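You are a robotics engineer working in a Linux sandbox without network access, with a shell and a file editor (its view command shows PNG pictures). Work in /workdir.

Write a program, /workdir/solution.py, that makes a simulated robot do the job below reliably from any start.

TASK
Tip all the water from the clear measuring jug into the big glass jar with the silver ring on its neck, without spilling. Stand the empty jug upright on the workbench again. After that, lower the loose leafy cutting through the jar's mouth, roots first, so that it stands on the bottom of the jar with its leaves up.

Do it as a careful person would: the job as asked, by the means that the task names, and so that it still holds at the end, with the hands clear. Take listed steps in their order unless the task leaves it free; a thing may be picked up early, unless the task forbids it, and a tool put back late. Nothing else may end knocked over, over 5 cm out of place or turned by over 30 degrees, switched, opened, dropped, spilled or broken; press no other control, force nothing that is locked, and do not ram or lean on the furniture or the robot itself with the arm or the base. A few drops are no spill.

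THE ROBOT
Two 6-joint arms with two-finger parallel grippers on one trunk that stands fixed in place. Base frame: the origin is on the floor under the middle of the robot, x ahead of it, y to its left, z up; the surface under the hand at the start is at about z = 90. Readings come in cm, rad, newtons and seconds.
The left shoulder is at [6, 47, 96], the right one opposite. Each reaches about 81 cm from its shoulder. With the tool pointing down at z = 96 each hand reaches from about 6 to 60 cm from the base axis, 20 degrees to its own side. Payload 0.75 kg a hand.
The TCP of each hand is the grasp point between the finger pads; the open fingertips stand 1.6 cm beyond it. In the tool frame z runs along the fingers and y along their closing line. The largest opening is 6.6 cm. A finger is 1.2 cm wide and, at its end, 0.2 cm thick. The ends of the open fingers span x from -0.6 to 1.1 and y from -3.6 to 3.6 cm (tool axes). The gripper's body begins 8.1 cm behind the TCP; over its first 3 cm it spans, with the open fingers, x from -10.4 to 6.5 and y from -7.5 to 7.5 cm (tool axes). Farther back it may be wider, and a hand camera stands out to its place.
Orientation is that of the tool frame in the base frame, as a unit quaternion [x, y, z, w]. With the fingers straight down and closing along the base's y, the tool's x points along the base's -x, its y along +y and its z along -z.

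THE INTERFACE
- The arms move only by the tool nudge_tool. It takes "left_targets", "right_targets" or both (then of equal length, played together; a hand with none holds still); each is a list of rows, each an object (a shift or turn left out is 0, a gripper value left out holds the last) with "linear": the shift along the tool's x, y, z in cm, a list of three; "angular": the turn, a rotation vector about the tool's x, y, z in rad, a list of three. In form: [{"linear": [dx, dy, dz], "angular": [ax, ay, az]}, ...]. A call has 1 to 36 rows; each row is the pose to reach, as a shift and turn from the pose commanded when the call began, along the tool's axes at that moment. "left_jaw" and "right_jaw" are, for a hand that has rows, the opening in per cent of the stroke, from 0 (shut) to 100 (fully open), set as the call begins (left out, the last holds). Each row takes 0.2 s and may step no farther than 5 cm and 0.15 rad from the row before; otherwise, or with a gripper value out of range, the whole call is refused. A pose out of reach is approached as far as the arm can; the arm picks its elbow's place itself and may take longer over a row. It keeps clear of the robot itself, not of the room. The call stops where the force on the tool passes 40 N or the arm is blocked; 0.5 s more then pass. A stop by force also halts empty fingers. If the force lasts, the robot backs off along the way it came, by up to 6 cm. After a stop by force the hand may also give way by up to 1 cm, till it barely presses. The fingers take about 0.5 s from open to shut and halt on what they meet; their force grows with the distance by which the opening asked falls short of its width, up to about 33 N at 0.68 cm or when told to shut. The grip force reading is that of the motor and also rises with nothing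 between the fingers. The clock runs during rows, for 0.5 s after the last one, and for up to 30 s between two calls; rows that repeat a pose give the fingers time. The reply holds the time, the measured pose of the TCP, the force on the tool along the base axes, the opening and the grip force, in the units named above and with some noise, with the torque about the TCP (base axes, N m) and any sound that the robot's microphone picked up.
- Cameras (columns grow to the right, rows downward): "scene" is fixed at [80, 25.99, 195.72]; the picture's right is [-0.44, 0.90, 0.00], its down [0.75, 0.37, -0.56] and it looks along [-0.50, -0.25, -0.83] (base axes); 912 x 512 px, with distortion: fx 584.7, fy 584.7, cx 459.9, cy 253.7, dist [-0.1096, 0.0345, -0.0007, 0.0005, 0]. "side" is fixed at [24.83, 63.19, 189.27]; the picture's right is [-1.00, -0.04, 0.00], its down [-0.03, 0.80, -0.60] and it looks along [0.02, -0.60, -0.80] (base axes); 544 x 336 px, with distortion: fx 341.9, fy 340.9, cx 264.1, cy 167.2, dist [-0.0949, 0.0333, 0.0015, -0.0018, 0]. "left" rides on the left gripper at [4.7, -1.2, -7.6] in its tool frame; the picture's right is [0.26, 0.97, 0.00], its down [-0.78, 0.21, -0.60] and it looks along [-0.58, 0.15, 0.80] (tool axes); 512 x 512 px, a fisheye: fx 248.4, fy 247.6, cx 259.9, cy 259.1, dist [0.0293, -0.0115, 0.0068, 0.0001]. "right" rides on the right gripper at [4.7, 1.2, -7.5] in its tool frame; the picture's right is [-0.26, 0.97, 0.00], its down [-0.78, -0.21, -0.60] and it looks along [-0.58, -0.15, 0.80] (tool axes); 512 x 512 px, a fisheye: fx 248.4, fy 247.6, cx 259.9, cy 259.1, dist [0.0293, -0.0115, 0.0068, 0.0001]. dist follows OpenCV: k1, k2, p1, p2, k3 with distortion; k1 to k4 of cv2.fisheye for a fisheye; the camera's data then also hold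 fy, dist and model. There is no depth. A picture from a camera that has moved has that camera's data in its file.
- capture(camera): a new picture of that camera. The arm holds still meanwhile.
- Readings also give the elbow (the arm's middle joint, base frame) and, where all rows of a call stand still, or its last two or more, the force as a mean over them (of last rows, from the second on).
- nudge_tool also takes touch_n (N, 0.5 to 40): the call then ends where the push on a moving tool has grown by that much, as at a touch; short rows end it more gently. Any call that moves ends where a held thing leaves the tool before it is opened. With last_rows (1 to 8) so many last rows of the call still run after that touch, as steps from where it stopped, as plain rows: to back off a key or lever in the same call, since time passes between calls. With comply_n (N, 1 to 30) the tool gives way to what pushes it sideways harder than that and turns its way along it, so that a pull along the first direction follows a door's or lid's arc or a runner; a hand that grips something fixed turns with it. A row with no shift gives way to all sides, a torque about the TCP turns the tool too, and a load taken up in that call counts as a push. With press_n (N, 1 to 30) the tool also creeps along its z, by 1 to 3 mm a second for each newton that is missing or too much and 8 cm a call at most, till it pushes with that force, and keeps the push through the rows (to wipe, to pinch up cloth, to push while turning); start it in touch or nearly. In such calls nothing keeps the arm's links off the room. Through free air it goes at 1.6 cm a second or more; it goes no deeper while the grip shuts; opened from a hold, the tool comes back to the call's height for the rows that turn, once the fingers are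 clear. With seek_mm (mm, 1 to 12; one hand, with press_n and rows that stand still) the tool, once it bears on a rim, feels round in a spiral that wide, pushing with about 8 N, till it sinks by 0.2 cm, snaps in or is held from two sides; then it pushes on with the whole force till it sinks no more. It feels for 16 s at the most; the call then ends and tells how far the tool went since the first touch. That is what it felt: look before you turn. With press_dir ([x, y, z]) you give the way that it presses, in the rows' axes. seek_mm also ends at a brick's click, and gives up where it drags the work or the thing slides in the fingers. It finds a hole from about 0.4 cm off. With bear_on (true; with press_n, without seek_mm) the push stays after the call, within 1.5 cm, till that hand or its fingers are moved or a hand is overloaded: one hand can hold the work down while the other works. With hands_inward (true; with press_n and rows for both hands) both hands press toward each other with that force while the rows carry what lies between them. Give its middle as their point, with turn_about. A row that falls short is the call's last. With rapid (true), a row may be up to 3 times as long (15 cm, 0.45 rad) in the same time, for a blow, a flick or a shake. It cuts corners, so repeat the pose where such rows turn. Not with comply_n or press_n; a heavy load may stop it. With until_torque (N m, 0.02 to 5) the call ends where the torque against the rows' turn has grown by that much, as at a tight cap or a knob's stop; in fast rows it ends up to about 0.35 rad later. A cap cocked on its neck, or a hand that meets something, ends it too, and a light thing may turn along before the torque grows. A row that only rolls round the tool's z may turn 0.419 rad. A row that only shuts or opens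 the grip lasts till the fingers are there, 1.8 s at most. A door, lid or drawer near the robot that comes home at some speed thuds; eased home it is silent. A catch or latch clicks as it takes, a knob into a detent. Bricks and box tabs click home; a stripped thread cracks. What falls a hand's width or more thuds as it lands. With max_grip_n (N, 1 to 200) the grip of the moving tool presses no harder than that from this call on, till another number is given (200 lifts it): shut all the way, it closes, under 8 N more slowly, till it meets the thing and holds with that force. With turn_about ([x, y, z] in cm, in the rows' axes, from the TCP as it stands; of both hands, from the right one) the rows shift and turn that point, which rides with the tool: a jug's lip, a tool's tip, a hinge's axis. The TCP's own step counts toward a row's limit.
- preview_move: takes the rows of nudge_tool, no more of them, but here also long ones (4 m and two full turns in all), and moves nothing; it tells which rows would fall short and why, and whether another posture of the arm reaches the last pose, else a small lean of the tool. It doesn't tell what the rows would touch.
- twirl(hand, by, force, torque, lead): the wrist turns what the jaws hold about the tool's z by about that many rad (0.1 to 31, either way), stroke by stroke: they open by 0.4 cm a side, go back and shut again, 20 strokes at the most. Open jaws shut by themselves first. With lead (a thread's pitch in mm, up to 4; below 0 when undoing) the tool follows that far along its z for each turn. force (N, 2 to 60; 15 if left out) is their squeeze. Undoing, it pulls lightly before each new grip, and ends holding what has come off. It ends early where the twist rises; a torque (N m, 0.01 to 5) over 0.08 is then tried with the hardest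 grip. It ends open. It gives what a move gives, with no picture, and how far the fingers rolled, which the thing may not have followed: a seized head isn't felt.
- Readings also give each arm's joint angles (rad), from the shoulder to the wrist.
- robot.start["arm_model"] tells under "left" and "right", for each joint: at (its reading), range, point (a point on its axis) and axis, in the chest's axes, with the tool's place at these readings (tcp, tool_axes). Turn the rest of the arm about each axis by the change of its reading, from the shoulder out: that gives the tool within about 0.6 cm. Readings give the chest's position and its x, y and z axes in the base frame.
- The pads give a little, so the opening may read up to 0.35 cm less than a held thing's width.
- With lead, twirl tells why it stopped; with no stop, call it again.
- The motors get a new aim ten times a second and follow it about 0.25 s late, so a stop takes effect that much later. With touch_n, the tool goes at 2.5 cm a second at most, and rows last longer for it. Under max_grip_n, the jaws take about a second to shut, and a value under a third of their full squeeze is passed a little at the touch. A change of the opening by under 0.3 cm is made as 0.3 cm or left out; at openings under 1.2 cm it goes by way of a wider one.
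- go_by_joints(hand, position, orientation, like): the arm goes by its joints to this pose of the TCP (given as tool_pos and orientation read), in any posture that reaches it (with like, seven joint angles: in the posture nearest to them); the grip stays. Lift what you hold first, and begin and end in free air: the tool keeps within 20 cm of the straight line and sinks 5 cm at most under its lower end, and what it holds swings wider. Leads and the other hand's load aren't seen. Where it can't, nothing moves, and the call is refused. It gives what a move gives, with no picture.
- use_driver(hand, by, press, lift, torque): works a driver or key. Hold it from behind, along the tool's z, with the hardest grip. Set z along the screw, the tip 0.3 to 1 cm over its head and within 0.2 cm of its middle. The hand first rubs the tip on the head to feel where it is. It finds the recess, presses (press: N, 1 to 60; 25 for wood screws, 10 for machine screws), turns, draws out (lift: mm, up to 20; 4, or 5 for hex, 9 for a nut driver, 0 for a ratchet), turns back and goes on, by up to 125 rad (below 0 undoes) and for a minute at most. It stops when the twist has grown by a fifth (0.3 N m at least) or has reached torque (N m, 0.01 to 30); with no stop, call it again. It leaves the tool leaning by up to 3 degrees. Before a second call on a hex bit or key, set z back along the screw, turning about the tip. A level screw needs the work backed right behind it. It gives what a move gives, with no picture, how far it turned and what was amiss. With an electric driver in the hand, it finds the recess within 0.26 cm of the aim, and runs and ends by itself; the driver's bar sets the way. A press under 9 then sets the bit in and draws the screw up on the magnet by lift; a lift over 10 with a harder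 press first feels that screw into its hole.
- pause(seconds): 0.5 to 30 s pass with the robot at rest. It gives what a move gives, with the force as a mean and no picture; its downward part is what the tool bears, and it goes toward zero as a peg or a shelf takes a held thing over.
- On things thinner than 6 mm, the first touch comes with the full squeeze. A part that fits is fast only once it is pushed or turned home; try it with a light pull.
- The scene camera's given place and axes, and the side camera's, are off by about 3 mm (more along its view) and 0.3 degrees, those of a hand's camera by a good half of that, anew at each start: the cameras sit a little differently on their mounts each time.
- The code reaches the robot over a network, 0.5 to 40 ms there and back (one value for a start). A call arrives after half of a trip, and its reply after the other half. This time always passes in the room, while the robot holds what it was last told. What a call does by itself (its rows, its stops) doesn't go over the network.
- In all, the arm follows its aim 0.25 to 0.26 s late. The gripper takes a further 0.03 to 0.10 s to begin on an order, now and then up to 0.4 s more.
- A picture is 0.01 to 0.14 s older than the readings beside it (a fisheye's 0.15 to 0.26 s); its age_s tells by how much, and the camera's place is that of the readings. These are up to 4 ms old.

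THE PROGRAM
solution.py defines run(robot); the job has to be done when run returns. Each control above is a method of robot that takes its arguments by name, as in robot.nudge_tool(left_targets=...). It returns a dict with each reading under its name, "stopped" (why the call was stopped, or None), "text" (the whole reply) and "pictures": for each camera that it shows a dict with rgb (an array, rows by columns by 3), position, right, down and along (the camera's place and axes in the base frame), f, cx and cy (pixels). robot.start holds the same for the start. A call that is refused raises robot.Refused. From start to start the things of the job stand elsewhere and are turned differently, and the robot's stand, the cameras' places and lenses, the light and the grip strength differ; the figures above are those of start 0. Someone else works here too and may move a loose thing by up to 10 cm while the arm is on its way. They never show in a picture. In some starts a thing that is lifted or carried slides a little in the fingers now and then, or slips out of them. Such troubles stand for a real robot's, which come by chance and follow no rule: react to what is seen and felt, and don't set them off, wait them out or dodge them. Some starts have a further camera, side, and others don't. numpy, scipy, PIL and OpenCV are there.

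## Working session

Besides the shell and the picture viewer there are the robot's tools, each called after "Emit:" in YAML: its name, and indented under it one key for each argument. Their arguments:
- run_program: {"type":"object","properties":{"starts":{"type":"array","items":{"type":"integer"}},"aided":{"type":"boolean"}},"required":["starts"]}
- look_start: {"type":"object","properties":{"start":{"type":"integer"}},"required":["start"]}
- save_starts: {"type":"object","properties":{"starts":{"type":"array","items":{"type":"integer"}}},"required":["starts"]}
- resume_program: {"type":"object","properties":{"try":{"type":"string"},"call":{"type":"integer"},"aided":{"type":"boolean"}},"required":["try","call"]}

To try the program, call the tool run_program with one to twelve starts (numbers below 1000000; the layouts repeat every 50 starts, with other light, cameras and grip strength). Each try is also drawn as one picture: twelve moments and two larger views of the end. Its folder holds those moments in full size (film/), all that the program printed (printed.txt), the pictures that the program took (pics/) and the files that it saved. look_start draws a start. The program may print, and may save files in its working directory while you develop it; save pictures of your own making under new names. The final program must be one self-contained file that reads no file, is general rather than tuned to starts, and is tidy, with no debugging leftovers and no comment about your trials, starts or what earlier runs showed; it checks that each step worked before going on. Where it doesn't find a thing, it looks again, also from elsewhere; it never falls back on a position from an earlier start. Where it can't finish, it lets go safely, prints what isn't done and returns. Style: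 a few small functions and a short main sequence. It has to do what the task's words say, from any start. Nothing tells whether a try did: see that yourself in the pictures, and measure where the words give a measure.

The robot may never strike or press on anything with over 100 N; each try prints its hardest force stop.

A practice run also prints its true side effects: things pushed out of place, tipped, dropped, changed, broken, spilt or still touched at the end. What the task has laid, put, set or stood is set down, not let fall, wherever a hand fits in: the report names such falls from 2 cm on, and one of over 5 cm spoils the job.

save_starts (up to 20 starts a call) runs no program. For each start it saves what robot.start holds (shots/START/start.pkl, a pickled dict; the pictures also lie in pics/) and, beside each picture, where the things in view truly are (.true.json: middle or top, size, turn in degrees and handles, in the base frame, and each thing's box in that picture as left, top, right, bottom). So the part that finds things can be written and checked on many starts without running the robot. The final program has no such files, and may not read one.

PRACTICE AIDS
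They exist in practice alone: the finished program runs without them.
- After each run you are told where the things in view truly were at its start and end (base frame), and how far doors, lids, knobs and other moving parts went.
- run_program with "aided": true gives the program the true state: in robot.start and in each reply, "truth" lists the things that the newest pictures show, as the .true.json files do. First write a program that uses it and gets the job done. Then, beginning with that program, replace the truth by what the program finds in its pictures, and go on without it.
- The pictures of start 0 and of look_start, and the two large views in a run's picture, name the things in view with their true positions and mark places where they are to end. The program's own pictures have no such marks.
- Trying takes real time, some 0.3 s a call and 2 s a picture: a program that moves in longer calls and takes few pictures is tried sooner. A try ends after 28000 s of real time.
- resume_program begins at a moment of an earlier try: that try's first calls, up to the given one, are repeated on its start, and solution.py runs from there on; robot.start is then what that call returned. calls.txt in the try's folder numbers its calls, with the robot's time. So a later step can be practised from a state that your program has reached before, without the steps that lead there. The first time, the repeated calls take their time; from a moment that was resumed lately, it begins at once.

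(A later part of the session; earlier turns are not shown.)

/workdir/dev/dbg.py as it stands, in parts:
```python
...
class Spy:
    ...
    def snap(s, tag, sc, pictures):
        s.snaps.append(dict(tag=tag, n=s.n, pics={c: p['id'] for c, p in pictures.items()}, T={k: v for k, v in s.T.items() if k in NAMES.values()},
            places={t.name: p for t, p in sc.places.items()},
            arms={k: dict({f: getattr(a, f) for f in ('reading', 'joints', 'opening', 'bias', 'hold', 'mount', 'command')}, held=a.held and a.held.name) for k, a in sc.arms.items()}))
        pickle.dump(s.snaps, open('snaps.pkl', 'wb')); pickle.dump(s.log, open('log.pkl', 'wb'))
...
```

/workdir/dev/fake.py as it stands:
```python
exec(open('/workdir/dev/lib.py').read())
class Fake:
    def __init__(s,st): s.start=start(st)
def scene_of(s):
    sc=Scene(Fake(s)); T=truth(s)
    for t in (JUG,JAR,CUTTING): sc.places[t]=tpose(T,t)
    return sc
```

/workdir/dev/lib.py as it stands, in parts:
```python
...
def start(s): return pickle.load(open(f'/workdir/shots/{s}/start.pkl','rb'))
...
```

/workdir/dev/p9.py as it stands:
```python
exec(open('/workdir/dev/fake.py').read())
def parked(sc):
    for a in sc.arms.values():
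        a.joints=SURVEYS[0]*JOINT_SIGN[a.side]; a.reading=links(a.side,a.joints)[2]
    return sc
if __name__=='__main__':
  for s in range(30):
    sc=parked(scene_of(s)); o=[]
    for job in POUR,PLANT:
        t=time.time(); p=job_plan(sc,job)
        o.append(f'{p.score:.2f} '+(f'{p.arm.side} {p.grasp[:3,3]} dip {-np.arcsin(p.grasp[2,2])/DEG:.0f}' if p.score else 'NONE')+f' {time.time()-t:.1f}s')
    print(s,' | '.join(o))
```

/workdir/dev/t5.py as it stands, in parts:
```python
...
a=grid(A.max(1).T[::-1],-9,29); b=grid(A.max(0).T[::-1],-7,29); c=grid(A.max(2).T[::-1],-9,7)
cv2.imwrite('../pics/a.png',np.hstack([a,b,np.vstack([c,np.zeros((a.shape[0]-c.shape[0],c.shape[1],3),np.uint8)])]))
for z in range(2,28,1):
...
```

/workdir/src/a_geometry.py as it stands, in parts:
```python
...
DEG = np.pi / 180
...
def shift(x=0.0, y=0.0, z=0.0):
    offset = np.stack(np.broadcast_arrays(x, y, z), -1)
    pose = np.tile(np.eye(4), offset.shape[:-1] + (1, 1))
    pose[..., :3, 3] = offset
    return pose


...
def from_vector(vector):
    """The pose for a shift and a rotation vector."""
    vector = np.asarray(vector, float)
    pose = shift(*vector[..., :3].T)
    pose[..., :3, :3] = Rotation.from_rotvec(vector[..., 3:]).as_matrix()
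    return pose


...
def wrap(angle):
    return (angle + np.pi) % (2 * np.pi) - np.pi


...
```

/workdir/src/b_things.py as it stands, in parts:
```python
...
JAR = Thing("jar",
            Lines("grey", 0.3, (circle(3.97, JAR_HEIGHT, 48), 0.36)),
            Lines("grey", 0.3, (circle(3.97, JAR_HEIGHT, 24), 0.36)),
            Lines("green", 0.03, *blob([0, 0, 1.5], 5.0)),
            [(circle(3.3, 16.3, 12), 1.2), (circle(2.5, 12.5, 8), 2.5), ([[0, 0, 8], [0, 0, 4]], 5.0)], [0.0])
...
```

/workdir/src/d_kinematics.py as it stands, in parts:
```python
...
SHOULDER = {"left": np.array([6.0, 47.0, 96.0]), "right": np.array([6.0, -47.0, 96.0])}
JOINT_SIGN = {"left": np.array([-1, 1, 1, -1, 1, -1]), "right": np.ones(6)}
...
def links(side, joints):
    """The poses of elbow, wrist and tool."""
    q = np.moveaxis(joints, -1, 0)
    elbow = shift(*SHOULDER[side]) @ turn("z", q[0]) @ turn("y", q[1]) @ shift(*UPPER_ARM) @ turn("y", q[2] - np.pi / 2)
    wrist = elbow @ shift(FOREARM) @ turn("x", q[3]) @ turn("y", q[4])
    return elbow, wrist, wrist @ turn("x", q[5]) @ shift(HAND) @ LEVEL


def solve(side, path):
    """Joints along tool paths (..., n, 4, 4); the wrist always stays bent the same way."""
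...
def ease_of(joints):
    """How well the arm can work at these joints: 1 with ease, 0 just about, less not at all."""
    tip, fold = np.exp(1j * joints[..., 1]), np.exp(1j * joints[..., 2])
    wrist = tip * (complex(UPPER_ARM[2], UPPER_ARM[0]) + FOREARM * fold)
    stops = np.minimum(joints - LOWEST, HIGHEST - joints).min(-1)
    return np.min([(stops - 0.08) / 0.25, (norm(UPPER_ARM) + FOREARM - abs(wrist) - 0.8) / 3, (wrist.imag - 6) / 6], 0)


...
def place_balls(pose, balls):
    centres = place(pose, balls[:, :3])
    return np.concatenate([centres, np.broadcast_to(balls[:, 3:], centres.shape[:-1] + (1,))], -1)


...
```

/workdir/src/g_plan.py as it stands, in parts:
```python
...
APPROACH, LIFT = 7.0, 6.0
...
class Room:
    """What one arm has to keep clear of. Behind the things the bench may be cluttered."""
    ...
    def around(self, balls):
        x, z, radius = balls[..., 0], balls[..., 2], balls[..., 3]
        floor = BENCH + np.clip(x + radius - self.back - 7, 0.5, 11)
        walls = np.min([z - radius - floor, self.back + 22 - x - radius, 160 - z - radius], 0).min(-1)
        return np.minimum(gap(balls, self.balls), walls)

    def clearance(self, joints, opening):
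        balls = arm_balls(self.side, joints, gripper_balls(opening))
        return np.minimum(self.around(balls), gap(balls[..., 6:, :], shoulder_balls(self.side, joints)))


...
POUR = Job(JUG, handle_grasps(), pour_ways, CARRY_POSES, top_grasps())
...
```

```bash
cd /workdir; cat > dev/f2.py <<'E'
exec(open('/workdir/dev/snap.py').read())
def jac(side,j):
    T=links(side,j+1e-5*np.eye(7)[:,1:])[2]
    return np.c_[(T[1:,:3,3]-T[0,:3,3])/100, Rotation.from_matrix(T[1:,:3,:3]@T[0,:3,:3].T).as_rotvec()].T/1e-5
def table(run):
    L=pickle.load(open(f'/workdir/runs/{run}/log.pkl','rb')); st=pickle.load(open(f'/workdir/shots/{run.split("start")[1]}/start.pkl','rb')); out={}
    for side in SHOULDER:
        def rd(r): return from_vector(np.r_[r[side+'_tool_pos'],Rotation.from_quat(r[side+'_orientation']).as_rotvec()])
        cmd=rd(st); R=[]; jp=np.delete(st[side+'_joint angles'],2)*JOINT_SIGN[side]
        for n,(k,a,r) in enumerate(L,1):
            if k=='capture': continue
            j=np.delete(r[side+'_joint angles'],2)*JOINT_SIGN[side]
            if side+'_targets' in a:
                row=a[side+'_targets'][-1]; cmd=rd(r) if r['stopped'] else cmd@from_vector(np.r_[row['linear'],row['angular']])
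            dq=wrap(solve(side,cmd[None])[0]-solve(side,rd(r)[None])[0])
            R.append(dict(n=n,k=k,moved=side+'_targets' in a,j=j,dj=j-jp,dq=dq,tau=jac(side,j).T@np.r_[r[side+'_ft_force'],r[side+'_moment']],F=np.array(r[side+'_ft_force']),w=r[side+'_grip_width'],t=r['t'],lead=cmd[:3,3]-rd(r)[:3,3])); jp=j
        out[side]=R
    return out
if __name__=='__main__':
  for run in sys.argv[1:]:
    for side,R in table(run).items():
        R=[r for r in R if r['moved'] and not .5<r['w']<1.5]
        tau=np.array([r['tau'] for r in R]); dq=np.array([r['dq'] for r in R]); dj=np.array([r['dj'] for r in R])
        print(run,side,len(R),'tau90',np.percentile(abs(tau),90,0),'dq90',np.percentile(abs(dq),90,0)/DEG,'meandq',dq.mean(0)/DEG,'Fmax %.0f'%max(norm(r['F']) for r in R))
E
python dev/f2.py 013_start0 013_start1 013_start9 013_start26 013_start29 013_start6 012_start3
```

```text
013_start0 left 17 tau90 [0.49 2.16 4.1  0.56 1.57 0.07] dq90 [1.28 1.14 0.76 0.99 0.42 0.84] meandq [ 0.57  0.46 -0.22 -0.57 -0.03  0.44] Fmax 17
013_start0 right 43 tau90 [3.7  4.14 4.49 1.47 3.09 0.95] dq90 [ 3.    2.54  1.71 25.77  4.08 33.65] meandq [-1.92 -0.85  0.45 -3.64 -0.33  5.06] Fmax 33
013_start1 left 13 tau90 [1.83 1.9  3.69 0.72 2.46 0.08] dq90 [0.9  0.69 0.6  0.6  0.44 0.63] meandq [ 0.3  -0.02 -0.03 -0.34 -0.02  0.35] Fmax 20
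013_start1 right 37 tau90 [1.13 3.7  5.71 0.58 4.47 0.08] dq90 [0.64 2.37 0.78 1.18 0.59 0.85] meandq [-0.21 -0.91  0.12  0.67 -0.17 -0.23] Fmax 34
013_start9 left 38 tau90 [2.11 2.12 5.23 0.7  3.37 0.07] dq90 [0.5  1.83 0.74 1.22 0.56 0.84] meandq [ 0.2  -0.69  0.03 -0.51 -0.08  0.29] Fmax 29
013_start9 right 12 tau90 [1.71 2.27 5.61 0.71 4.63 0.07] dq90 [1.37 1.27 0.68 1.08 0.54 1.09] meandq [-0.74 -0.39  0.07  0.74 -0.11 -0.5 ] Fmax 25
013_start26 left 34 tau90 [1.44 2.04 4.74 0.46 3.77 0.1 ] dq90 [2.3  1.42 0.74 1.38 1.43 1.12] meandq [-0.37  0.01  0.15  0.14 -0.65 -0.04] Fmax 22
013_start26 right 45 tau90 [3.16 2.98 4.13 0.89 3.64 0.09] dq90 [5.73 2.56 3.3  3.62 2.33 4.05] meandq [ 1.29  0.73 -0.6  -0.51  0.41  1.16] Fmax 30
013_start29 left 48 tau90 [1.04 2.98 4.92 0.79 3.78 0.07] dq90 [1.15 1.56 0.66 1.   0.64 0.85] meandq [ 0.41 -0.57 -0.01 -0.65 -0.15  0.2 ] Fmax 24
013_start29 right 75 tau90 [1.84 2.63 4.32 0.72 3.56 0.11] dq90 [0.74 1.73 0.87 1.23 0.75 0.84] meandq [-0.4  -0.57 -0.17  0.72 -0.32 -0.3 ] Fmax 26
013_start6 left 23 tau90 [1.28 3.14 5.16 0.94 3.33 0.07] dq90 [1.28 1.12 0.81 1.14 0.46 0.99] meandq [ 0.59 -0.37 -0.17 -0.69 -0.05  0.32] Fmax 22
013_start6 right 39 tau90 [2.42 3.18 3.77 0.96 3.08 0.08] dq90 [0.97 1.47 0.63 0.87 0.56 0.69] meandq [-0.5  -0.52 -0.21  0.37 -0.27 -0.16] Fmax 29
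012_start3 left 21 tau90 [1.28 2.16 3.69 1.11 2.04 0.07] dq90 [4.16 0.88 0.55 3.06 0.61 2.37] meandq [-1.16 -0.1  -0.26  0.82 -0.1  -0.72] Fmax 20
012_start3 right 37 tau90 [2.94 2.94 3.64 0.78 3.67 0.08] dq90 [0.39 2.09 0.88 0.97 0.62 0.55] meandq [-0.12 -0.85 -0.02  0.58 -0.03  0.15] Fmax 29
```

```bash
cd /workdir; cat > dev/f3.py <<'E'
__name__='x'
exec(open('/workdir/dev/f2.py').read())
import matplotlib; matplotlib.use('Agg'); import matplotlib.pyplot as plt
fig,ax=plt.subplots(1,3,figsize=(15,5)); A=[]
for run in sys.argv[1:]:
    for side,R in table(run).items():
        R=[r for r in R if r['moved']]
        for r in R:
            J=jac(side,r['j'])[:3]; r['s']=np.linalg.svd(J)[1][-1]; r['s3']=np.linalg.svd(J[:,:3])[1][-1]
        ax[0].plot([r['s'] for r in R],[norm(r['F']) for r in R],'.',label=run+side[0]); ax[1].plot([r['j'][2] for r in R],[norm(r['F']) for r in R],'.'); ax[2].plot([r['s3'] for r in R],[norm(r['F']) for r in R],'.')
        A+=[(norm(r['F']),run,side,r['n'],r['j'],r['s'],r['F'],r['w']) for r in R]
ax[0].legend(fontsize=6); plt.tight_layout(); plt.savefig('pics/a.png',dpi=80)
for a in sorted(A,key=lambda a:-a[0])[:14]: print('%.0f'%a[0],*a[1:5],'%.3f'%a[5],*a[6:])
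E
python dev/f3.py 013_start0 013_start1 013_start9 013_start26 013_start29 013_start6 012_start3
```

```text
Traceback (most recent call last):
  File "/workdir/dev/f3.py", line 3, in <module>
    import matplotlib; matplotlib.use('Agg'); import matplotlib.pyplot as plt
    ^^^^^^^^^^^^^^^^^
ModuleNotFoundError: No module named 'matplotlib'
```

View /workdir/pics/a.png

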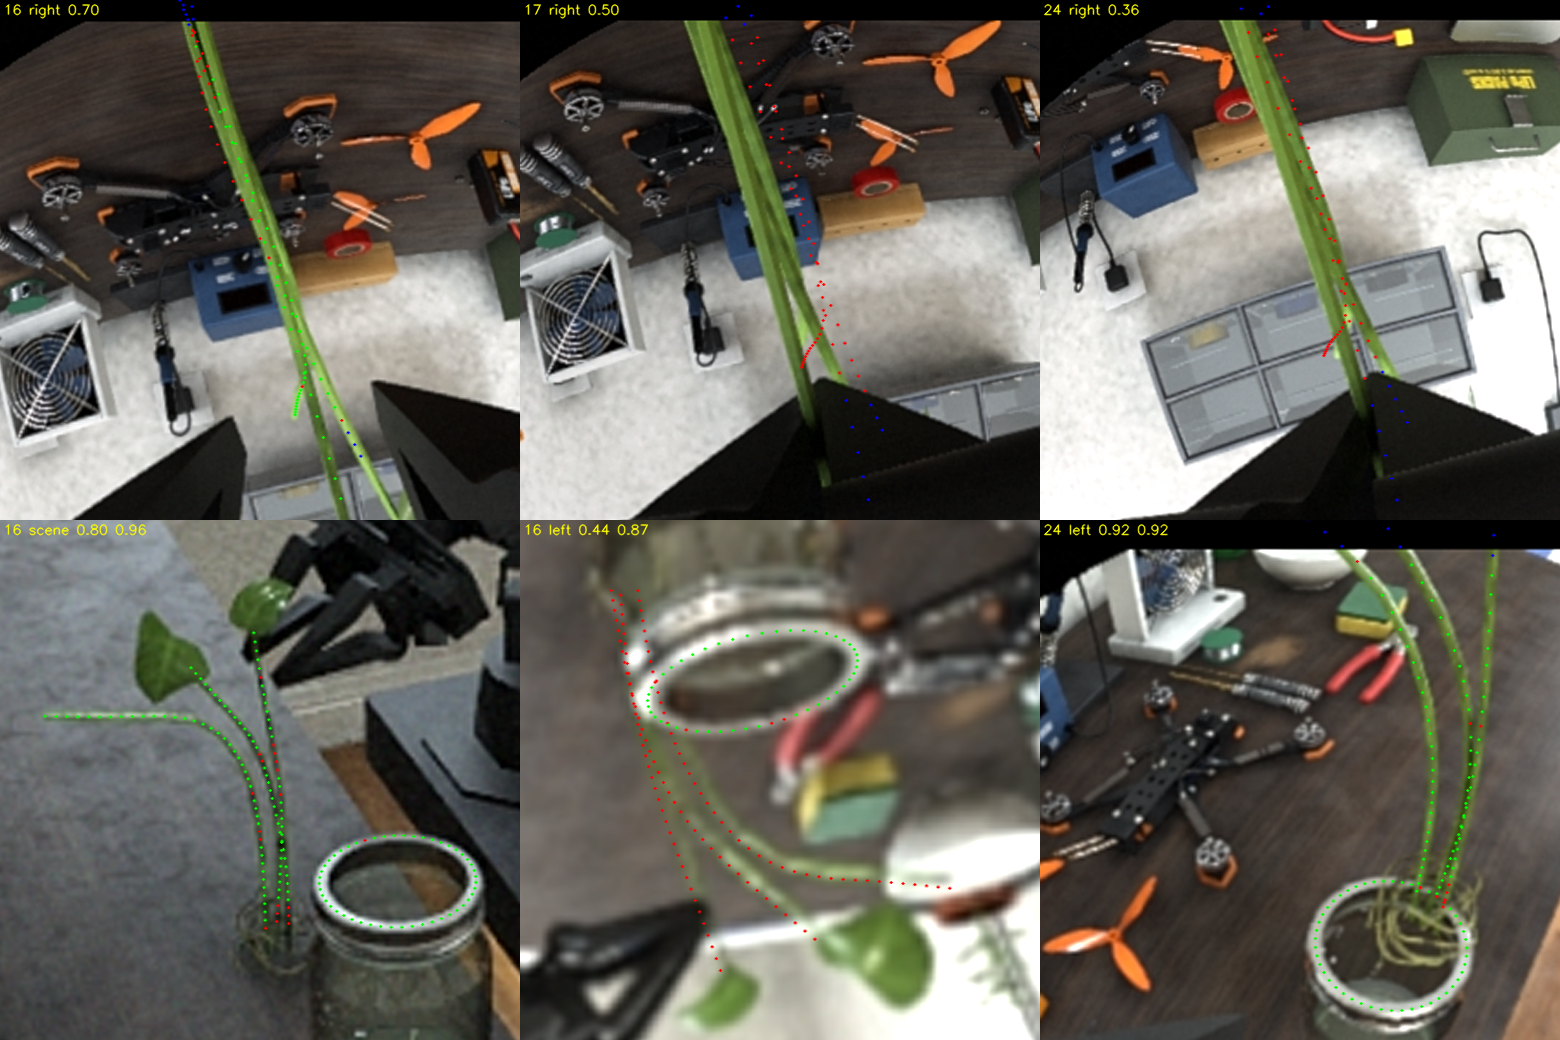

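```bash
cd /workdir; cat > dev/f3.py <<'E'
__name__='x'
exec(open('/workdir/dev/f2.py').read())
A=[]
for run in sys.argv[1:]:
    for side,R in table(run).items():
        R=[r for r in R if r['moved']]
        for r in R:
            J=jac(side,r['j']); r['s']=np.linalg.svd(J[:3])[1][-1]; r['s3']=np.linalg.svd(J[:3,:3])[1][-1]; r['g']=np.linalg.svd(inv(J.T)[:3]*[2,3,4,1,1,.3])[1][0]
        A+=[(norm(r['F']),run,side,r['n'],r['j'],r['s'],r['g'],r['F'],r['w'],r['tau']) for r in R]
for a in sorted(A,key=lambda a:-a[0])[:12]: print('%.0f'%a[0],*a[1:5],'%.3f %.0f'%a[5:7],*a[7:])
for name,x,edges in (('smin',np.array([a[5] for a in A]),np.arange(.06,.36,.03)),('fold',np.array([a[4][2] for a in A]),np.arange(.5,2.6,.2)),('g',np.array([a[6] for a in A]),np.arange(10,60,5))):
    F=np.array([a[0] for a in A])
    for lo,hi in zip(edges,edges[1:]):
        m=(x>=lo)&(x<hi)
        if m.any(): print(name,'%.2f'%lo,m.sum(),np.percentile(F[m],[50,90,100]).round())
E
python dev/f3.py 013_start0 013_start1 013_start9 013_start26 013_start29 013_start6 012_start3
```

```text
34 013_start1 right 137 [ 0.73  0.29  0.8   0.23  0.87 -0.22] 0.196 48 [20.7 18.7 20. ] 0.0 [-0.75 -1.95 -6.64  0.25 -5.3   0.04]
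34 013_start1 right 136 [ 0.73  0.29  0.79  0.23  0.88 -0.22] 0.196 48 [21.  18.8 19.5] 0.0 [-0.84 -1.65 -6.48  0.2  -5.36  0.01]
33 013_start0 right 137 [ 1.13  0.41  0.83 -0.57  0.41  0.65] 0.144 46 [ 9.6 28.9 13.7] 0.0 [ 3.52  1.89 -3.35  0.21 -3.    0.1 ]
33 013_start0 right 138 [ 1.12  0.41  0.84 -0.55  0.4   0.64] 0.144 45 [ 9.1 29.7 12.2] 0.0 [ 4.01  2.98 -2.66  0.13 -2.82 -0.09]
33 013_start0 right 139 [ 1.12  0.4   0.85 -0.55  0.39  0.64] 0.144 45 [ 9.5 29.5 12.2] 0.0 [ 3.74  2.98 -2.67  0.12 -2.77 -0.07]
33 013_start26 right 262 [ 1.01  0.92  0.73  1.51  0.74 -1.57] 0.133 54 [-17.7 -27.8  -2.5] 0.62 [ 4.35 -1.19  2.59 -0.35  4.2   0.34]
33 013_start1 right 123 [ 0.73  0.31  0.71  0.2   0.89 -0.25] 0.189 55 [-17.5 -16.2 -22.5] 0.0 [ 0.59  4.28  7.35 -0.16  5.41  0.02]
32 013_start26 right 197 [ 1.01  0.88  0.79  1.56  0.7  -1.62] 0.132 49 [-18.1 -26.1  -3.5] 0.81 [ 4.72 -0.63  3.06 -0.52  3.9   0.3 ]
31 013_start0 right 124 [ 1.15  0.44  0.78 -0.64  0.48  0.69] 0.143 50 [ -9.4 -25.5 -15.2] 0.0 [-2.46  0.32  4.25  0.03  3.31 -0.08]
31 013_start26 right 131 [ 1.    0.84  0.82  1.57  0.67 -1.64] 0.133 46 [-17.3 -25.4  -4.2] 0.83 [ 4.12 -0.26  3.38 -0.63  3.61  0.28]
30 013_start26 right 75 [ 1.    0.85  0.84  1.59  0.62 -1.65] 0.130 45 [-17.6 -24.5  -3.4] 0.83 [ 4.49 -0.43  3.28 -0.54  3.6   0.31]
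30 013_start26 right 257 [ 1.01  0.95  0.76  1.52  0.74 -1.56] 0.136 51 [-16.7 -25.2  -0.6] 0.62 [ 4.38 -1.11  2.51 -0.43  3.91  0.26]
smin 0.12 44 [13. 32. 33.]
smin 0.15 62 [11. 25. 28.]
smin 0.18 82 [17. 28. 34.]
smin 0.21 161 [12. 22. 30.]
smin 0.24 164 [10. 20. 24.]
smin 0.27 106 [12. 17. 22.]
fold 0.50 2 [25. 27. 27.]
fold 0.70 62 [17. 33. 34.]
fold 0.90 94 [18. 26. 30.]
fold 1.10 89 [18. 24. 27.]
fold 1.30 161 [10. 19. 25.]
fold 1.50 73 [10. 16. 20.]
fold 1.70 58 [ 9. 15. 22.]
fold 1.90 27 [10. 14. 17.]
fold 2.10 31 [11. 14. 16.]
fold 2.30 10 [10. 12. 14.]
g 15.00 92 [10. 14. 18.]
g 20.00 215 [10. 16. 22.]
g 25.00 107 [13. 22. 27.]
g 30.00 93 [18. 25. 29.]
g 35.00 38 [21. 24. 30.]
g 40.00 24 [22. 28. 33.]
g 45.00 38 [13. 32. 34.]
g 50.00 8 [23. 31. 33.]
```

```bash
cd /workdir; cat > dev/p10.py <<'E'
__name__='x'
exec(open('/workdir/dev/p9.py').read())
def why(sc,job,n=3):
    ways=job.ways(sc.places[job.thing],sc.places[JAR]); G=job.grasps
    tools=np.array([w for _,w in ways])[:,None]@np.array([g for _,g in G])[:,None]
    tools=np.concatenate([tools[:,:,:1]@shift(z=-APPROACH),tools],2)
    for side in SHOULDER:
        room=Room(sc,side,but=job.thing); J=solve(side,tools); E=ease_of(J); e=E.min(-1)
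        for w,g in list(zip(*np.unravel_index(np.argsort(-e,None),e.shape)))[:n]:
            k=E[w,g].argmin(); cl=room.clearance(J[w,g],3.); load=place_balls(ways[w][1],job.thing.balls)
            print(side,'tw %.0f'%(ways[w][0]*15/DEG),'g',G[g][1][:3,3],'dip %.0f'%(-np.arcsin(G[g][1][2,2])/DEG),'ease %.2f at %d'%(e[w,g],k),J[w,g,k],'clear %.1f at %d'%(cl.min(),cl.argmin()),'load %.1f'%room.around(load[1:job.carry]).min())
for s in map(int,sys.argv[1:]): print(s); why(parked(scene_of(s)),POUR)
E
python dev/p10.py 26 29 0 1
```

```text
26
left tw 64 g [ 9.5  -0.6   8.61] dip 55 ease -0.27 at 10 [-1.28  0.93  0.2   0.21  1.43 -0.53] clear 6.7 at 1 load -2.4
left tw 24 g [ 9.5 -0.6  9.7] dip 25 ease -0.27 at 20 [-0.74  0.84  0.2  -0.95  0.98 -0.48] clear 6.0 at 1 load 4.3
left tw 32 g [ 9.5  -0.6   9.44] dip 35 ease -0.27 at 17 [-0.95  0.84  0.2  -0.42  1.06 -0.39] clear 7.3 at 1 load 2.8
right tw 16 g [9.5 0.6 9.7] dip 25 ease -0.27 at 2 [ 1.03  1.09  0.2   0.7   0.93 -0.75] clear 1.6 at 23 load 5.3
right tw 24 g [9.5 0.6 9.7] dip 25 ease -0.27 at 2 [ 1.03  1.09  0.2   0.7   0.93 -0.75] clear 2.0 at 23 load 5.3
right tw 48 g [9.5 0.6 9.7] dip 25 ease -0.27 at 2 [ 1.03  1.09  0.2   0.7   0.93 -0.75] clear 4.4 at 23 load 5.3
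29
left tw 88 g [ 9.5  -0.6   9.44] dip 35 ease 0.79 at 0 [-1.25  0.72  0.85  0.95  1.76 -1.69] clear -3.2 at 1 load 3.4
left tw 96 g [ 9.5  -0.6   9.44] dip 35 ease 0.79 at 0 [-1.25  0.72  0.85  0.95  1.76 -1.69] clear -3.2 at 1 load 3.4
left tw 104 g [ 9.5  -0.6   9.44] dip 35 ease 0.79 at 0 [-1.25  0.72  0.85  0.95  1.76 -1.69] clear -3.2 at 1 load 3.4
right tw 32 g [ 9.5 -0.6  9.7] dip 5 ease 1.82 at 23 [ 1.27  0.32  1.11 -1.56  1.37 -0.34] clear -4.3 at 1 load -2.4
right tw 24 g [ 9.5 -0.6  9.7] dip 5 ease 1.06 at 8 [ 0.71  0.48  1.46 -2.16  0.46  2.16] clear -4.3 at 1 load -4.6
right tw 40 g [ 9.5 -0.6  9.7] dip 5 ease 1.05 at 23 [ 1.29  0.45  0.92 -1.58  1.53 -0.41] clear -4.3 at 1 load -2.3
0
left tw 16 g [9.5  0.6  8.61] dip 55 ease 0.18 at 0 [-0.58 -1.03  2.46  0.36  1.21 -0.65] clear 6.1 at 1 load 5.3
left tw 8 g [9.5  0.6  8.61] dip 55 ease 0.18 at 0 [-0.58 -1.03  2.46  0.36  1.21 -0.65] clear 6.1 at 1 load 5.3
left tw 40 g [9.5  0.6  8.61] dip 55 ease 0.18 at 0 [-0.58 -1.03  2.46  0.36  1.21 -0.65] clear 4.1 at 14 load -1.2
right tw 104 g [9.5  0.6  8.61] dip 55 ease -0.27 at 0 [ 1.5   1.11  0.2  -0.62  1.73  1.33] clear 0.1 at 1 load 5.3
right tw 32 g [9.5  0.6  8.61] dip 55 ease -0.27 at 13 [ 1.44  1.    0.2  -0.38  1.43  0.9 ] clear 0.1 at 1 load 5.3
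right tw 104 g [9.5  0.6  9.03] dip 45 ease -0.27 at 2 [ 1.49  1.12  0.2  -0.78  1.67  1.31] clear 0.1 at 23 load 5.3
1
left tw 0 g [ 9.5 -0.6  9.7] dip 5 ease 0.59 at 23 [-0.69  0.53  0.78 -1.35  0.81 -0.55] clear 2.9 at 1 load 5.3
left tw 24 g [ 9.5  -0.6   9.44] dip 35 ease 0.26 at 22 [-0.74  0.61  0.65 -1.33  0.88 -0.41] clear 7.3 at 1 load 0.4
left tw 8 g [ 9.5 -0.6  9.7] dip 5 ease 0.03 at 23 [-0.65  0.67  0.54 -1.35  1.01 -0.63] clear 2.9 at 1 load 5.3
right tw 16 g [9.5  0.6  9.44] dip 35 ease -0.27 at 0 [ 0.96  1.09  0.2   0.68  1.17 -0.83] clear -1.6 at 23 load 5.3
right tw 16 g [9.5 0.6 9.7] dip 25 ease -0.27 at 1 [ 1.    1.2   0.2   0.86  0.95 -0.96] clear 1.6 at 23 load 5.3
right tw 24 g [9.5  0.6  9.44] dip 35 ease -0.27 at 0 [ 0.96  1.09  0.2   0.68  1.17 -0.83] clear 0.9 at 23 load 5.3
```

```bash
cd /workdir; for s in 0 1 9 6 29; do echo == $s; grep -E ' pour( |>fetch )|stand_jug>set' runs/013_start$s/log.txt | sed -E 's/jar\/[a-z]:[-0-9.*]+ //g; s/ n[0-9]+ t[0-9]+//; s/pour>//; s/stand_jug>//; s/jug\///g; s/ ev [0-9.]+//; s/ +/ /g' | cut -c1-175; done
```

```text
== 0
4 fetch s:0.91*1.0 l:0.97*0.3 r:0.59*0.9 | tilt 4 true [-9.87 16.86 18.24] err [0.51 0.41 0.28] was [-0.36 0.5 0.83] rot [-0. 1. 2.] w 0.96 b [-0. 0.3 0. 1. 0.3 -3.1]
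5 fetch s:0.91*1.0 l:0.96*0.3 r:0.88*1.0 | tilt 4 true [-9.77 16.79 18.46] err [0.28 0.23 0.21] was [-0.43 0.54 0.88] rot [-1. 1. 0.] w 0.92 b [-0.3 -0. 0. 1. -0.2 -2. ]
6 fetch s:0.79*1.0 l:0.54*0.3 r:0.50*1.0 | tilt 13 true [ 2.49 8.37 19.98] err [-0.06 0.46 0.1 ] was [-0.54 0.44 0.89] rot [-2. 1. -2.] w 0.96 b [-0.2 -0. 0.1 2.2 0.5 -0.5]
7 pour s:0.60*0.8 l:0.77*0.3 r:0.80*0.8 | tilt 39 true [ 1.36 3.39 20.48] err [-0.34 0.23 -0.37] was [-0.49 -0.07 1.1 ] rot [ 1. 1. -1.] w 0.96 b [ 0.3 -0.3 0. 2.6 2.2 -0.8]
8 pour s:0.54*0.8 l:0.66*0.3 r:0.79*0.8 | tilt 51 true [ 0.86 1.86 20.11] err [-0.53 -0.01 0.04] was [-0.54 -0.37 1.13] rot [-1. 5. -3.] w 0.96 b [ 0.4 -0.7 0.6 5.8 2.3 -3.1]
9 pour s:0.66*0.8 l:0.56*0.3 r:0.93*0.5 | tilt 63 true [ 0.96 1.5 19.41] err [-1.24 0.41 -0.08] was [-0.54 -0.52 0.95] rot [-5. 2. -3.] w 0.92 b [ 0. -0.4 0.4 4.6 0.6 -1.5]
10 pour s:0.76*0.8 l:0.58*0.3 r:0.69*0.2 | tilt 77 true [ 1.13 1.8 18.96] err [-0.78 0.26 -0.19] was [-0.79 -0.66 0.82] rot [-1. 2. -1.] w 0.92 b [ 0.5 -0.6 0.1 4.6 2.5 -1.9]
11 pour s:0.87*0.9 l:0.44*0.3 r:0.26*0.4 | tilt 104 true [ 1.22 1.95 19.42] err [-0.69 -0.14 -0.98] was [-0.87 -0.94 0.29] rot [-2. -0. 1.] w 0.92 b [-0.2 -1. -0.2 1.9 -0.9 1.
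12 set_down s:0.89*1.0 l:0.88*0.3 r:0.95*1.0 | tilt 2 true [-9.13 17.02 15.66] err [-0.02 -0.1 -0.36] was [-1.15 0.43 0.76] rot [-1. -1. -1.] w 0.8 b [-0.5 -0.1 0.6 1.1 0.5 -0
== 1
4 fetch s:0.87*0.9 l:0.48*0.3 r:0.79*1.0 | tilt 3 true [ 7.6 35.1 18.44] err [-0.09 0.01 -0.62] was [0.07 0.26 0.12] rot [ 1. -0. -0.] w 0.82 b [ 0.5 -0.3 0.1 0.8 1.1 -0. ]
5 fetch s:0.83*0.9 l:0.56*0.3 r:0.84*0.9 | tilt 2 true [ 7.59 35.24 18.66] err [-0.23 0.56 -0.13] was [0.07 0.01 0.26] rot [0. 0. 4.] w 0.82 b [ 0.1 -0.1 0.6 0.6 -0.3 3.2]
6 fetch s:0.82*0.9 l:0.61*0.2 r:0.76*0.8 | tilt 8 true [-9. -1.27 21.51] err [0.11 0.47 0.01] was [-0.15 -0.13 -0.08] rot [ 1. -1. 1.] w 0.82 b [-0.4 0.3 0.2 1.4 -1.9 3.2]
7 pour s:0.77*0.8 l:0.77*0.3 r:0.76*0.8 | tilt 35 true [-3.99 -1.03 20.31] err [-0.09 -0.13 -0.3 ] was [0.54 0.09 0.43] rot [-5. -0. 3.] w 0.82 b [ 0.7 -0.4 0.6 2.2 1.2 4.8]
8 pour s:0.65*0.8 l:0.64*0.2 r:0.72*0.9 | tilt 47 true [-2.75 0.53 22.53] err [ 0.06 -0.31 -0.2 ] was [ 0.68 -0.22 0.57] rot [-6. -1. 1.] w 0.82 b [0.6 0. 0.2 1.3 1.5 4.7]
9 pour s:0.59*0.7 l:0.57*0.2 r:0.72*0.9 | tilt 59 true [-1.67 0.2 19.86] err [ 0.13 -0.17 -0.07] was [ 0.71 -0.5 0.59] rot [-6. -1. 2.] w 0.81 b [0.8 0.2 0.3 0.4 2.9 4.5]
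10 pour s:0.41*0.6 l:0.58*0.3 r:0.77*1.0 | tilt 73 true [-1.67 0.58 19.28] err [-0.12 0.23 -0.25] was [ 0.62 -0.81 0.5 ] rot [-5. -4. 3.] w 0.81 b [ 0.1 0.3 0.2 -1.8 0.7 -0.2]
11 pour s:0.64*0.5 l:0.52*0.3 r:0.61*1.0 | tilt 100 true [-1.42 0.89 19.4 ] err [ 0.24 -0.41 0.04] was [ 0.44 -1.24 0.62] rot [-5. -0. 1.] w 0.79 b [ 0.5 0.7 0.4 -2.4 3. 3.6]
12 set_down s:0.74*0.9 l:0.57*0.3 r:0.88*1.0 | tilt 1 true [ 7.54 35.4 16.62] err [0.19 0.74 0.05] was [ 0.01 -0.02 -0.05] rot [-0. -2. 5.] w 0.79 b [-0.4 0.1 0.5 0. -0.5 2. ]
== 9
4 fetch s:0.87*1.0 l:0.73*0.3 r:0.58*1.0 | tilt 2 true [-14.28 16.77 18.6 ] err [-0.48 0.21 0.56] was [0.39 0. 0.73] rot [-0. 0. 0.] w 0.96 b [-0.1 -0.3 0. 1.8 0.3 -0.7]
5 fetch s:0.91*0.9 l:0.71*0.3 r:0.91*1.0 | tilt 3 true [-14.33 16.72 18.83] err [ 0.3 0.15 -0.49] was [0.37 0.06 0.74] rot [ 2. -0. -1.] w 0.96 b [ 0.6 -0. 0.3 1.2 2.8 0.1]
6 fetch s:0.80*0.8 l:0.83*0.3 r:0.71*1.0 | tilt 14 true [ 3.62 7.73 19.37] err [-0.2 0.02 0.08] was [0.28 0.45 1.22] rot [-1. 0. 1.] w 0.96 b [ 0.3 -0.2 -0.2 0.8 0.9 1.9]
7 pour s:0.87*0.4 l:0.56*0.3 r:0.82*1.0 | tilt 41 true [ 1.69 3.09 20.01] err [-0.29 0.19 -0.01] was [-0.15 -0.08 1.08] rot [-0. -1. -2.] w 0.96 b [-0.5 0.1 0. 0.1 -0.8 1.3]
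8 pour s:0.38*0.4 l:0.50*0.3 r:0.79*1.0 | tilt 53 true [ 0.9 1.93 21.36] err [-0.7 -0.48 0.39] was [-0.33 -0.31 0.91] rot [ 3. 6. -1.] w 0.96 b [ 0.3 -0.6 0.2 3. 1.5 -3.9]
9 pour s:0.53*0.5 l:0.69*0.3 r:0.64*1.0 | tilt 64 true [ 0.8 1.38 19.46] err [-0.32 0.01 -0.02] was [-0.36 -0.31 0.59] rot [-0. 4. -5.] w 0.96 b [ 0.1 -0.3 1.1 2.2 1.4 -2.8]
10 pour s:0.74*0.6 l:0.45*0.3 r:0.65*1.0 | tilt 78 true [ 1.06 1.27 19.54] err [-0.8 0.14 0.17] was [-0.71 -0.43 0.47] rot [-2. -1. -1.] w 0.96 b [-0.6 0.3 -0.1 -1.3 -1.7 2.4]
11 pour s:0.95*0.5 l:0.42*0.3 r:0.40*0.8 | tilt 107 true [ 1.19 1.46 20.13] err [-0.1 -0.48 0.71] was [-0.55 -0.46 -0.07] rot [-1. 2. 2.] w 0.94 b [-0.1 0.8 0.1 -2.2 -0.6 0.3]
12 set_down s:0.83*1.0 l:0.73*0.3 r:0.83*1.0 | tilt 3 true [-14.38 16.74 15.67] err [0.1 0.14 0.25] was [ 0.48 -0.18 0.81] rot [ 1. 1. -0.] w 0.94 b [ 0.1 -0.6 -0.1 2.6 0.2 -0
== 6
4 fetch s:0.80*1.0 l:0.69*0.5 r:0.31*0.6 | tilt 4 true [ 5.3 33.43 16.83] err [0.28 0.52 0.01] was [-0.86 -1.22 1.8 ] rot [ 1. 1. -0.] w 0.85 b [-0.4 0.5 0.7 -2.4 0.2 -0.8]
5 fetch s:0.70*1.0 l:0.71*0.5 r:0.34*0.5 | tilt 5 true [ 5.42 33.5 17.01] err [-0.64 -0.59 0.2 ] was [-0.95 -1.24 1.86] rot [ 2. 1. -0.] w 0.85 b [ 0. 0.4 0.8 -2.6 0.5 1.1]
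6 fetch s:0.73*1.0 l:0.69*0.5 r:0.87*0.8 | tilt 17 true [-6.95 -4.87 19.35] err [-0.05 -0.01 0.12] was [-1.08 0.65 2.11] rot [ 3. 2. -0.] w 0.85 b [-0.2 0.7 0.3 -2.3 -1.2 1.4]
7 pour s:0.83*0.9 l:0.65*0.5 r:0.86*0.8 | tilt 44 true [-2.57 -4.23 17.65] err [-0.23 0.01 -0.37] was [-0.22 1.17 1.71] rot [ 2. 1. -0.] w 0.85 b [-0.2 0.6 -0.1 -0.9 1.9 0.6]
8 pour s:0.64*0.7 l:0.74*0.4 r:0.80*0.9 | tilt 57 true [-1.3 -2.48 19.98] err [-0.21 0.29 0.16] was [0.14 1.49 1.36] rot [ 2. 1. -2.] w 0.85 b [-0.3 0.1 -0.3 -0.9 0.8 -0.3]
9 pour s:0.59*0.7 l:0.83*0.4 r:0.76*0.9 | tilt 69 true [-1.1 -2.41 20.05] err [-0.28 0.19 0.01] was [0.26 1.66 0.84] rot [ 2. 2. -2.] w 0.85 b [-0.5 0.2 -0.5 -1.5 -0.7 -0.3]
10 pour s:0.66*0.5 l:0.59*0.4 r:0.63*0.9 | tilt 82 true [-1. -2.26 19.99] err [-0.29 0.31 0.16] was [0.05 1.7 0.09] rot [ 3. 1. -1.] w 0.82 b [-0.6 -0.3 -0.4 -0.7 -1.2 -0.2]
11 pour s:0.74*0.4 l:0.60*0.4 r:0.83*0.8 | tilt 108 true [-0.79 -1.79 22.64] err [ 0.04 -0.04 -0.05] was [-0.36 1.42 -1. ] rot [ 3. 2. -3.] w 0.8 b [-0.3 -0.6 -0.3 0.9 -2.1 1.
12 set_down s:0.82*1.0 l:0.68*0.5 r:0.62*0.6 | tilt 3 true [ 5.59 33.5 15.77] err [ 0.26 -0.52 -0.21] was [-1.06 -1.02 0.83] rot [1. 1. 0.] w 0.8 b [-0.4 0.3 0.5 -1.3 -0.1 -2.
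== 29
8 fetch s:0.81*0.6 l:0.78*0.4 r:0.15*0.7 | tilt 6 true [-1.42 26.79 16.49] err [-0.6 -0.89 0.94] was [-0.16 -0.97 1.88] rot [ 3. 1. -0.] w 0.96 b [-0.7 -0.1 0.2 -0.9 -3.3 -2.1
9 fetch s:0.77*0.5 l:0.76*0.4 r:0.84*0.6 | tilt 6 true [-1.49 26.67 16.71] err [-0.18 -0.45 0.52] was [-0.11 -0.87 1.95] rot [-2. -0. -1.] w 0.96 b [-0.6 -0.5 0.1 0.1 -0.3 -2.
10 fetch s:0.80*0.9 l:0.84*0.4 r:0.76*0.8 | tilt 19 true [-7.02 -4.96 17.75] err [ 0.12 -0.58 0.65] was [-0.98 0.43 3.7 ] rot [-1. -1. -2.] w 0.96 b [-0.4 -0.3 -0. 2.4 -0.8 -2
11 pour s:0.82*0.9 l:0.76*0.4 r:0.64*0.8 | tilt 45 true [-3.11 -4.03 15.65] err [ 0.45 -1.17 0.04] was [0.4 1.09 3.6 ] rot [-1. -1. -8.] w 0.96 b [ 0.2 0.1 0.2 3.9 2.1 -0.7]
12 pour s:0.91*0.9 l:0.78*0.4 r:0.37*0.9 | tilt 58 true [-3.04 -2.84 17.84] err [0.72 0.46 0.39] was [1.18 1.67 3.01] rot [-2. 7. 2.] w 0.96 b [ 0.3 1.2 0.9 -4.3 1.2 0.2]
13 pour s:0.79*0.9 l:0.91*0.4 r:0.66*0.9 | tilt 68 true [-1.07 -2.03 18.67] err [-0.06 0.19 -0.29] was [1.05 1.67 2.71] rot [ 1. -1. 1.] w 0.93 b [-0.4 1. 0.5 -2.8 -1.8 -5.9]
14 pour s:0.72*0.9 l:0.68*0.4 r:0.66*0.9 | tilt 81 true [-2.24 -2.48 18.71] err [ 0.11 -0.29 -0.03] was [1.18 1.89 1.83] rot [ 0. 0. -1.] w 0.96 b [-0.4 0.7 0.5 -0.8 -1.2 -3.6
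15 pour s:0.75*1.0 l:0.62*0.4 r:0.64*1.0 | tilt 109 true [-2.6 -2.82 19.98] err [ 0.31 -0.4 0.05] was [1.58 2.27 0.66] rot [-2. 1. -1.] w 0.93 b [-0.5 0.4 0.5 -0.7 0.2 -2.5]
16 set_down s:0.85*0.6 l:0.78*0.4 r:0.57*0.6 | tilt 8 true [-0.28 27.3 14. ] err [-0.74 -0.86 1.54] was [-1.18 -0.98 2.69] rot [0. 5. 2.] w 0.93 b [-0.3 -0.5 0.5 -1.7 -0.1 1.3
```

```bash
cd /workdir; grep -h '!! call' runs/012_start3/log.txt | cut -c1-300; for s in 0 1 9 29; do echo == $s; grep -E ' plant( |>fetch |>set)|moved' runs/013_start$s/log.txt | tail -9 | sed -E 's/ n[0-9]+ t[0-9]+//; s/plant>//; s/cut\///g; s/jar\//J/g;  s/ ev [0-9.]+//; s/ +/ /g; s/ w 0.0 b.*//' | cut -c1-215; done
```

```text
  !! call 81 nudge_tool stand_jug>set_down ['stopped in row 6 (left hand): the held thing left the tool; the commanded pose is now the measured one']
== 0
22 plant Js:0.97*1.0 Jl:0.95*1.0 s:0.78*1.0 l:0.53*0.8 r:1.00*0.3 | tilt 1 true [ 0.1 -0.16 14.37] err [ 0.18 0.18 -0.05] was [-0.14 -0.05 -0.09] rot [-0. -0. -0.]
23 plant Js:0.92*1.0 Jl:0.95*1.0 s:0.76*1.0 l:0.38*0.9 r:1.00*0.3 | tilt 1 true [0.38 0.2 7.45] err [-0.15 0.06 -0.46] was [-0.7 -0.14 -1.15] rot [ 0. -0. 1.]
24 set_down Js:0.86*0.8 Jl:0.97*1.0 Jr:0.49*0.5 s:0.59*0.9 l:0.45*1.0 r:0.95*0.3 | tilt 2 true [-0.18 0.48 3.9 ] err [-0.4 -0.01 -1.02] was [ 0.4 -0.73 -1.41] rot [ 0. -0. -0.]
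 !! call 166 nudge_tool set_down ['right hand out of reach, approached as far as the arm can: row 4 (row 4: joint 6 at its end (1 is at the shoulder); short by 0.3 cm and 0.035 rad)']
 !! call 169 nudge_tool set_down ['right hand out of reach, approached as far as the arm can: row 4 (row 4: joint 6 at its end (1 is at the shoulder); short by 0.4 cm and 0.017 rad)']
 !! call 170 nudge_tool set_down ['right hand out of reach, approached as far as the arm can: row 4 (row 4: joint 6 at its end (1 is at the shoulder); short by 0.3 cm and 0.017 rad)']
 !! moved 171 pothos cutting [42.1, 6.8, 105.0] 112.0 -> [42.1, 6.3, 104.3] 110.0 tilt 0
 !! moved 172 pothos cutting [42.1, 6.3, 104.3] 110.0 -> [41.5, 6.3, 104.3] 102.0 tilt 0
25 plant Js:0.83*1.0 Jl:0.99*1.0 Jr:0.70*1.0 s:0.39*1.0 l:0.77*1.0 r:0.50*1.0 | err [-0.67 0.07 -0.01 -0.14] jar [-0.38 -0.19] b [-0.3 -0. -0.1 -0.2 -1.6 -1.8] [ 0.9 0.2 0.1 -1.3 4.6 5.2]
== 1
17 fetch Js:0.99*1.0 Jl:0.87*0.7 Jr:0.37*1.0 s:0.63*1.0 l:0.90*1.0 r:0.96*0.4 | tilt 7 true [ -3.84 -22.53 4.53] err [-0.28 0.63 0.26] was [ 1.19 -0.71 -0.12] rot [-1. 1. -1.]
18 fetch Js:1.00*1.0 Jl:0.98*1.0 Jr:0.27*1.0 s:0.52*1.0 l:0.94*1.0 r:0.94*0.4 | tilt 7 true [ -3.96 -22.85 4.92] err [-0.36 0.24 0.22] was [0.26 0.82 0.16] rot [-1. 0. -1.]
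19 fetch Js:0.98*1.0 Jl:0.97*1.0 s:0.78*1.0 l:0.81*0.6 r:0.96*0.4 | tilt 6 true [ 2.01 -0.36 21.05] err [-0.42 0.28 -0.04] was [-1.51 0.3 -0.88] rot [-1. -0. 0.]
20 plant Js:0.94*1.0 Jl:0.88*1.0 s:0.87*1.0 l:0.84*0.7 r:0.96*0.5 | tilt 2 true [ 0.44 -0.1 19.01] err [-0.47 0.13 -0.04] was [-0.44 0.25 -0. ] rot [-2. -1. 0.]
21 plant Js:0.92*1.0 Jl:0.83*1.0 s:0.86*1.0 l:0.78*0.7 r:0.96*0.5 | tilt 1 true [ 0.31 -0.27 18.62] err [-0.3 0.24 -0.1 ] was [-0.37 0.24 -0.09] rot [-1. -0. -0.]
22 plant Js:0.98*1.0 Jl:0.96*1.0 s:0.83*1.0 l:0.86*0.9 r:0.97*0.5 | tilt 2 true [ 0.18 0.11 15.3 ] err [-0.31 -0.03 0.02] was [-0.23 -0.05 -0.02] rot [-0. -1. 1.]
23 plant Js:1.00*1.0 Jl:0.95*1.0 Jr:0.65*0.5 s:0.62*1.0 l:0.65*0.9 r:0.99*0.5 | tilt 2 true [-0.01 0.47 6.98] err [-0.3 -0.27 -0.1 ] was [-0.21 -0.31 0.02] rot [-0. -1. 1.]
24 set_down Js:1.00*1.0 Jl:0.81*0.6 Jr:0.89*1.0 s:0.67*1.0 l:0.47*0.9 r:0.81*0.5 | tilt 2 true [0.19 0. 2.89] err [-0.2 -0.08 -0.16] was [-0.4 -0.11 -0.12] rot [-0. -1. 1.]
25 plant Js:1.00*1.0 Jl:0.85*1.0 Jr:0.58*0.4 s:0.58*1.0 l:0.49*1.0 r:0.17*0.9 | err [ 0.92 -0.15 -0. -0.43] jar [-0.15 -0.79] b [ 0.3 -0.4 0.1 2. 2.1 3.2] [-0.2 0.1 -0. -0.3 -1. -0.2]
== 9
18 fetch Js:0.93*1.0 Jr:0.88*1.0 s:0.88*0.5 l:0.65*0.9 | tilt 0 true [ -7.98 -38.93 6. ] err [-0.49 -0.01 -0.51] was [-0.1 -0.76 0.13] rot [-1. 2. 1.] w 0.18 b [-0. 0.2 0. -1.3 0.5 0.9]
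19 fetch Js:0.88*1.0 Jl:0.80*0.6 Jr:0.63*1.0 s:0.72*0.9 l:0.67*0.9 r:0.77*0.9 | tilt 2 true [ 0.21 -0.44 19.73] err [-0.13 0. -0.18] was [ 0.49 -0. -0.18] rot [ 0. 0. -1.] w 0.18 b [ 0.2 0.2 -0.1 0.5 0.3 1.3]
20 plant Js:0.87*1.0 Jl:0.82*0.7 Jr:0.70*1.0 s:0.68*0.9 l:0.65*0.9 r:0.79*1.0 | tilt 1 true [ 0.02 0.34 18.92] err [-0.16 -0.2 -0.32] was [ 0.01 -0.34 -0.19] rot [ 0. -0. -2.] w 0.18 b [0.3 0. 0.1 0.3 0.3 1.7]
21 plant Js:0.88*1.0 Jl:0.84*0.7 Jr:0.65*1.0 s:0.65*0.9 l:0.71*0.9 r:0.80*1.0 | tilt 1 true [-0.23 0.1 18.83] err [ 0.11 -0.17 -0.3 ] was [ 0.11 -0.26 -0.27] rot [ 1. -0. -2.] w 0.18 b [ 0.3 0.1 0.2 -0.1 0.5 1. ]
22 plant Js:0.91*1.0 Jl:0.95*1.0 Jr:0.78*1.0 s:0.70*0.9 l:0.75*0.9 r:0.87*1.0 | tilt 1 true [-0.09 0.36 14.52] err [-0.09 -0.2 -0.38] was [ 0.08 -0.31 -0.19] rot [ 0. -0. -3.] w 0.18 b [ 0.4 0.1 0.3 -0. 0.4 1. ]
23 plant Js:0.83*1.0 Jl:0.97*1.0 Jr:0.72*1.0 s:0.65*0.9 l:0.58*0.9 r:0.70*0.9 | tilt 2 true [0.33 0.24 7.39] err [-0.43 -0.11 -0.3 ] was [-0.39 -0.23 -0.51] rot [-1. 0. -2.] w 0.18 b [ 0.2 -0. 0.2 -0. 1. 1.2]
24 set_down Js:0.89*1.0 Jl:0.87*1.0 Jr:0.72*1.0 s:0.55*0.9 l:0.60*0.9 r:0.72*0.9 | tilt 2 true [ 0.19 -0.35 2.97] err [-0.31 0.08 -0.41] was [-0.26 0.17 -0.41] rot [-1. 1. -2.] w 0.18 b [ 0.2 0. 0.3 -0.7 0.3 -0.1]
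 !! moved 166 pothos cutting [39.6, 21.8, 104.2] -78.0 -> [39.8, 21.5, 104.3] -78.0 tilt 0
25 plant Js:0.87*1.0 Jl:0.97*0.5 Jr:0.28*1.0 s:0.43*0.9 l:0.46*0.9 r:0.32*1.0 | err [-0.52 0.18 0. -1.62] jar [ 0.29 -0.25] b [ 0.1 0.2 0. -0.8 0.8 -0.8]
== 29
39 fetch Js:0.00*0.2 Jl:0.90*1.0 s:0.00*0.1 l:0.44*0.8 r:0.70*0.5 | tilt 5 true [-1.22 -1.06 20.67] err [-0.13 -0.89 -1.05] was [ 0.98 1.61 -0.85] rot [ 1. -1. 0.] w 0.15 b [-0. 0. -0. -0. -0. -0.]
40 fetch Js:0.10*0.3 Jl:0.97*1.0 s:0.00*0.1 l:0.92*0.9 r:0.73*0.5 | tilt 5 true [-1.62 -0.26 20.65] err [ 0.09 -0.38 -0.59] was [ 0.33 -2.08 -0.99] rot [-0. 0. 1.] w 0.15 b [-0.4 0.4 -0.1 -0.4 -1.7 1.2]
41 fetch Js:0.00*0.1 Jl:0.95*1.0 s:0.00*0.1 l:0.91*0.9 r:0.78*0.5 | tilt 2 true [-0.65 -0.17 20.38] err [ 0.44 -0.18 -0.76] was [ 0.69 -0.21 -0.83] rot [-1. 1. 1.] w 0.15 b [-0.5 0.6 0. -0.8 -2. 1.9]
42 plant Js:0.00*0.2 Jl:0.94*1.0 s:0.00*0.1 l:0.91*1.0 r:0.76*0.5 | tilt 2 true [-0.58 0.06 19.36] err [ 0.45 -0.14 -0.98] was [ 0.49 -0.19 -0.77] rot [-1. 1. 1.] w 0.15 b [-0.4 0.6 0. -0.6 -1.6 1.4]
43 plant Js:0.00*0.2 Jl:0.95*1.0 s:0.00*0.1 l:0.89*0.9 r:0.77*0.5 | tilt 2 true [-0.08 -0.06 19.69] err [ 0.17 -0.03 -0.8 ] was [ 0.19 0.11 -0.89] rot [-2. 0. 1.] w 0.15 b [-0.4 0.5 -0. -0.8 -1.8 2.5]
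44 plant Js:1.00*0.3 Jl:0.97*1.0 s:0.00*0.1 l:0.82*1.0 r:0.66*0.5 | tilt 3 true [-0.11 -0.05 14.76] err [ 0.02 -0.07 -1.01] was [-0.13 0.13 -0.81] rot [-1. -0. 1.] w 0.15 b [-0.2 0.8 -0. -2. -1.6 1.3]
45 plant Js:0.00*0.2 Jl:0.99*1.0 Jr:0.74*0.2 s:0.00*0.1 l:0.71*1.0 r:0.73*0.5 | tilt 1 true [-0.66 0.65 7.71] err [-0.12 0. -0.4 ] was [ 0.39 -0.52 -0.64] rot [0. 0. 1.] w 0.15 b [-0.4 1.3 -0.1 -3.5 -2.2 1.3]
46 set_down Jl:0.96*0.9 Jr:0.68*0.7 s:1.00*0.1 l:0.66*1.0 r:0.73*0.5 | tilt 0 true [-0.23 -0.36 3.4 ] err [-0.06 -0.03 -0.35] was [ 0.1 0.35 -0.16] rot [0. 0. 1.] w 0.15 b [-0.2 1.4 -0.2 -3.9 -1.2 0.6]
47 plant Js:0.86*1.0 Jl:0.83*1.0 Jr:0.48*1.0 s:0.79*1.0 l:0.56*1.0 r:0.09*1.0 | err [-0.67 0.37 -0.07 0.78] jar [ 0.77 -0.5 ] b [ 0.1 0.1 0.1 0.2 1. -3.5]
```

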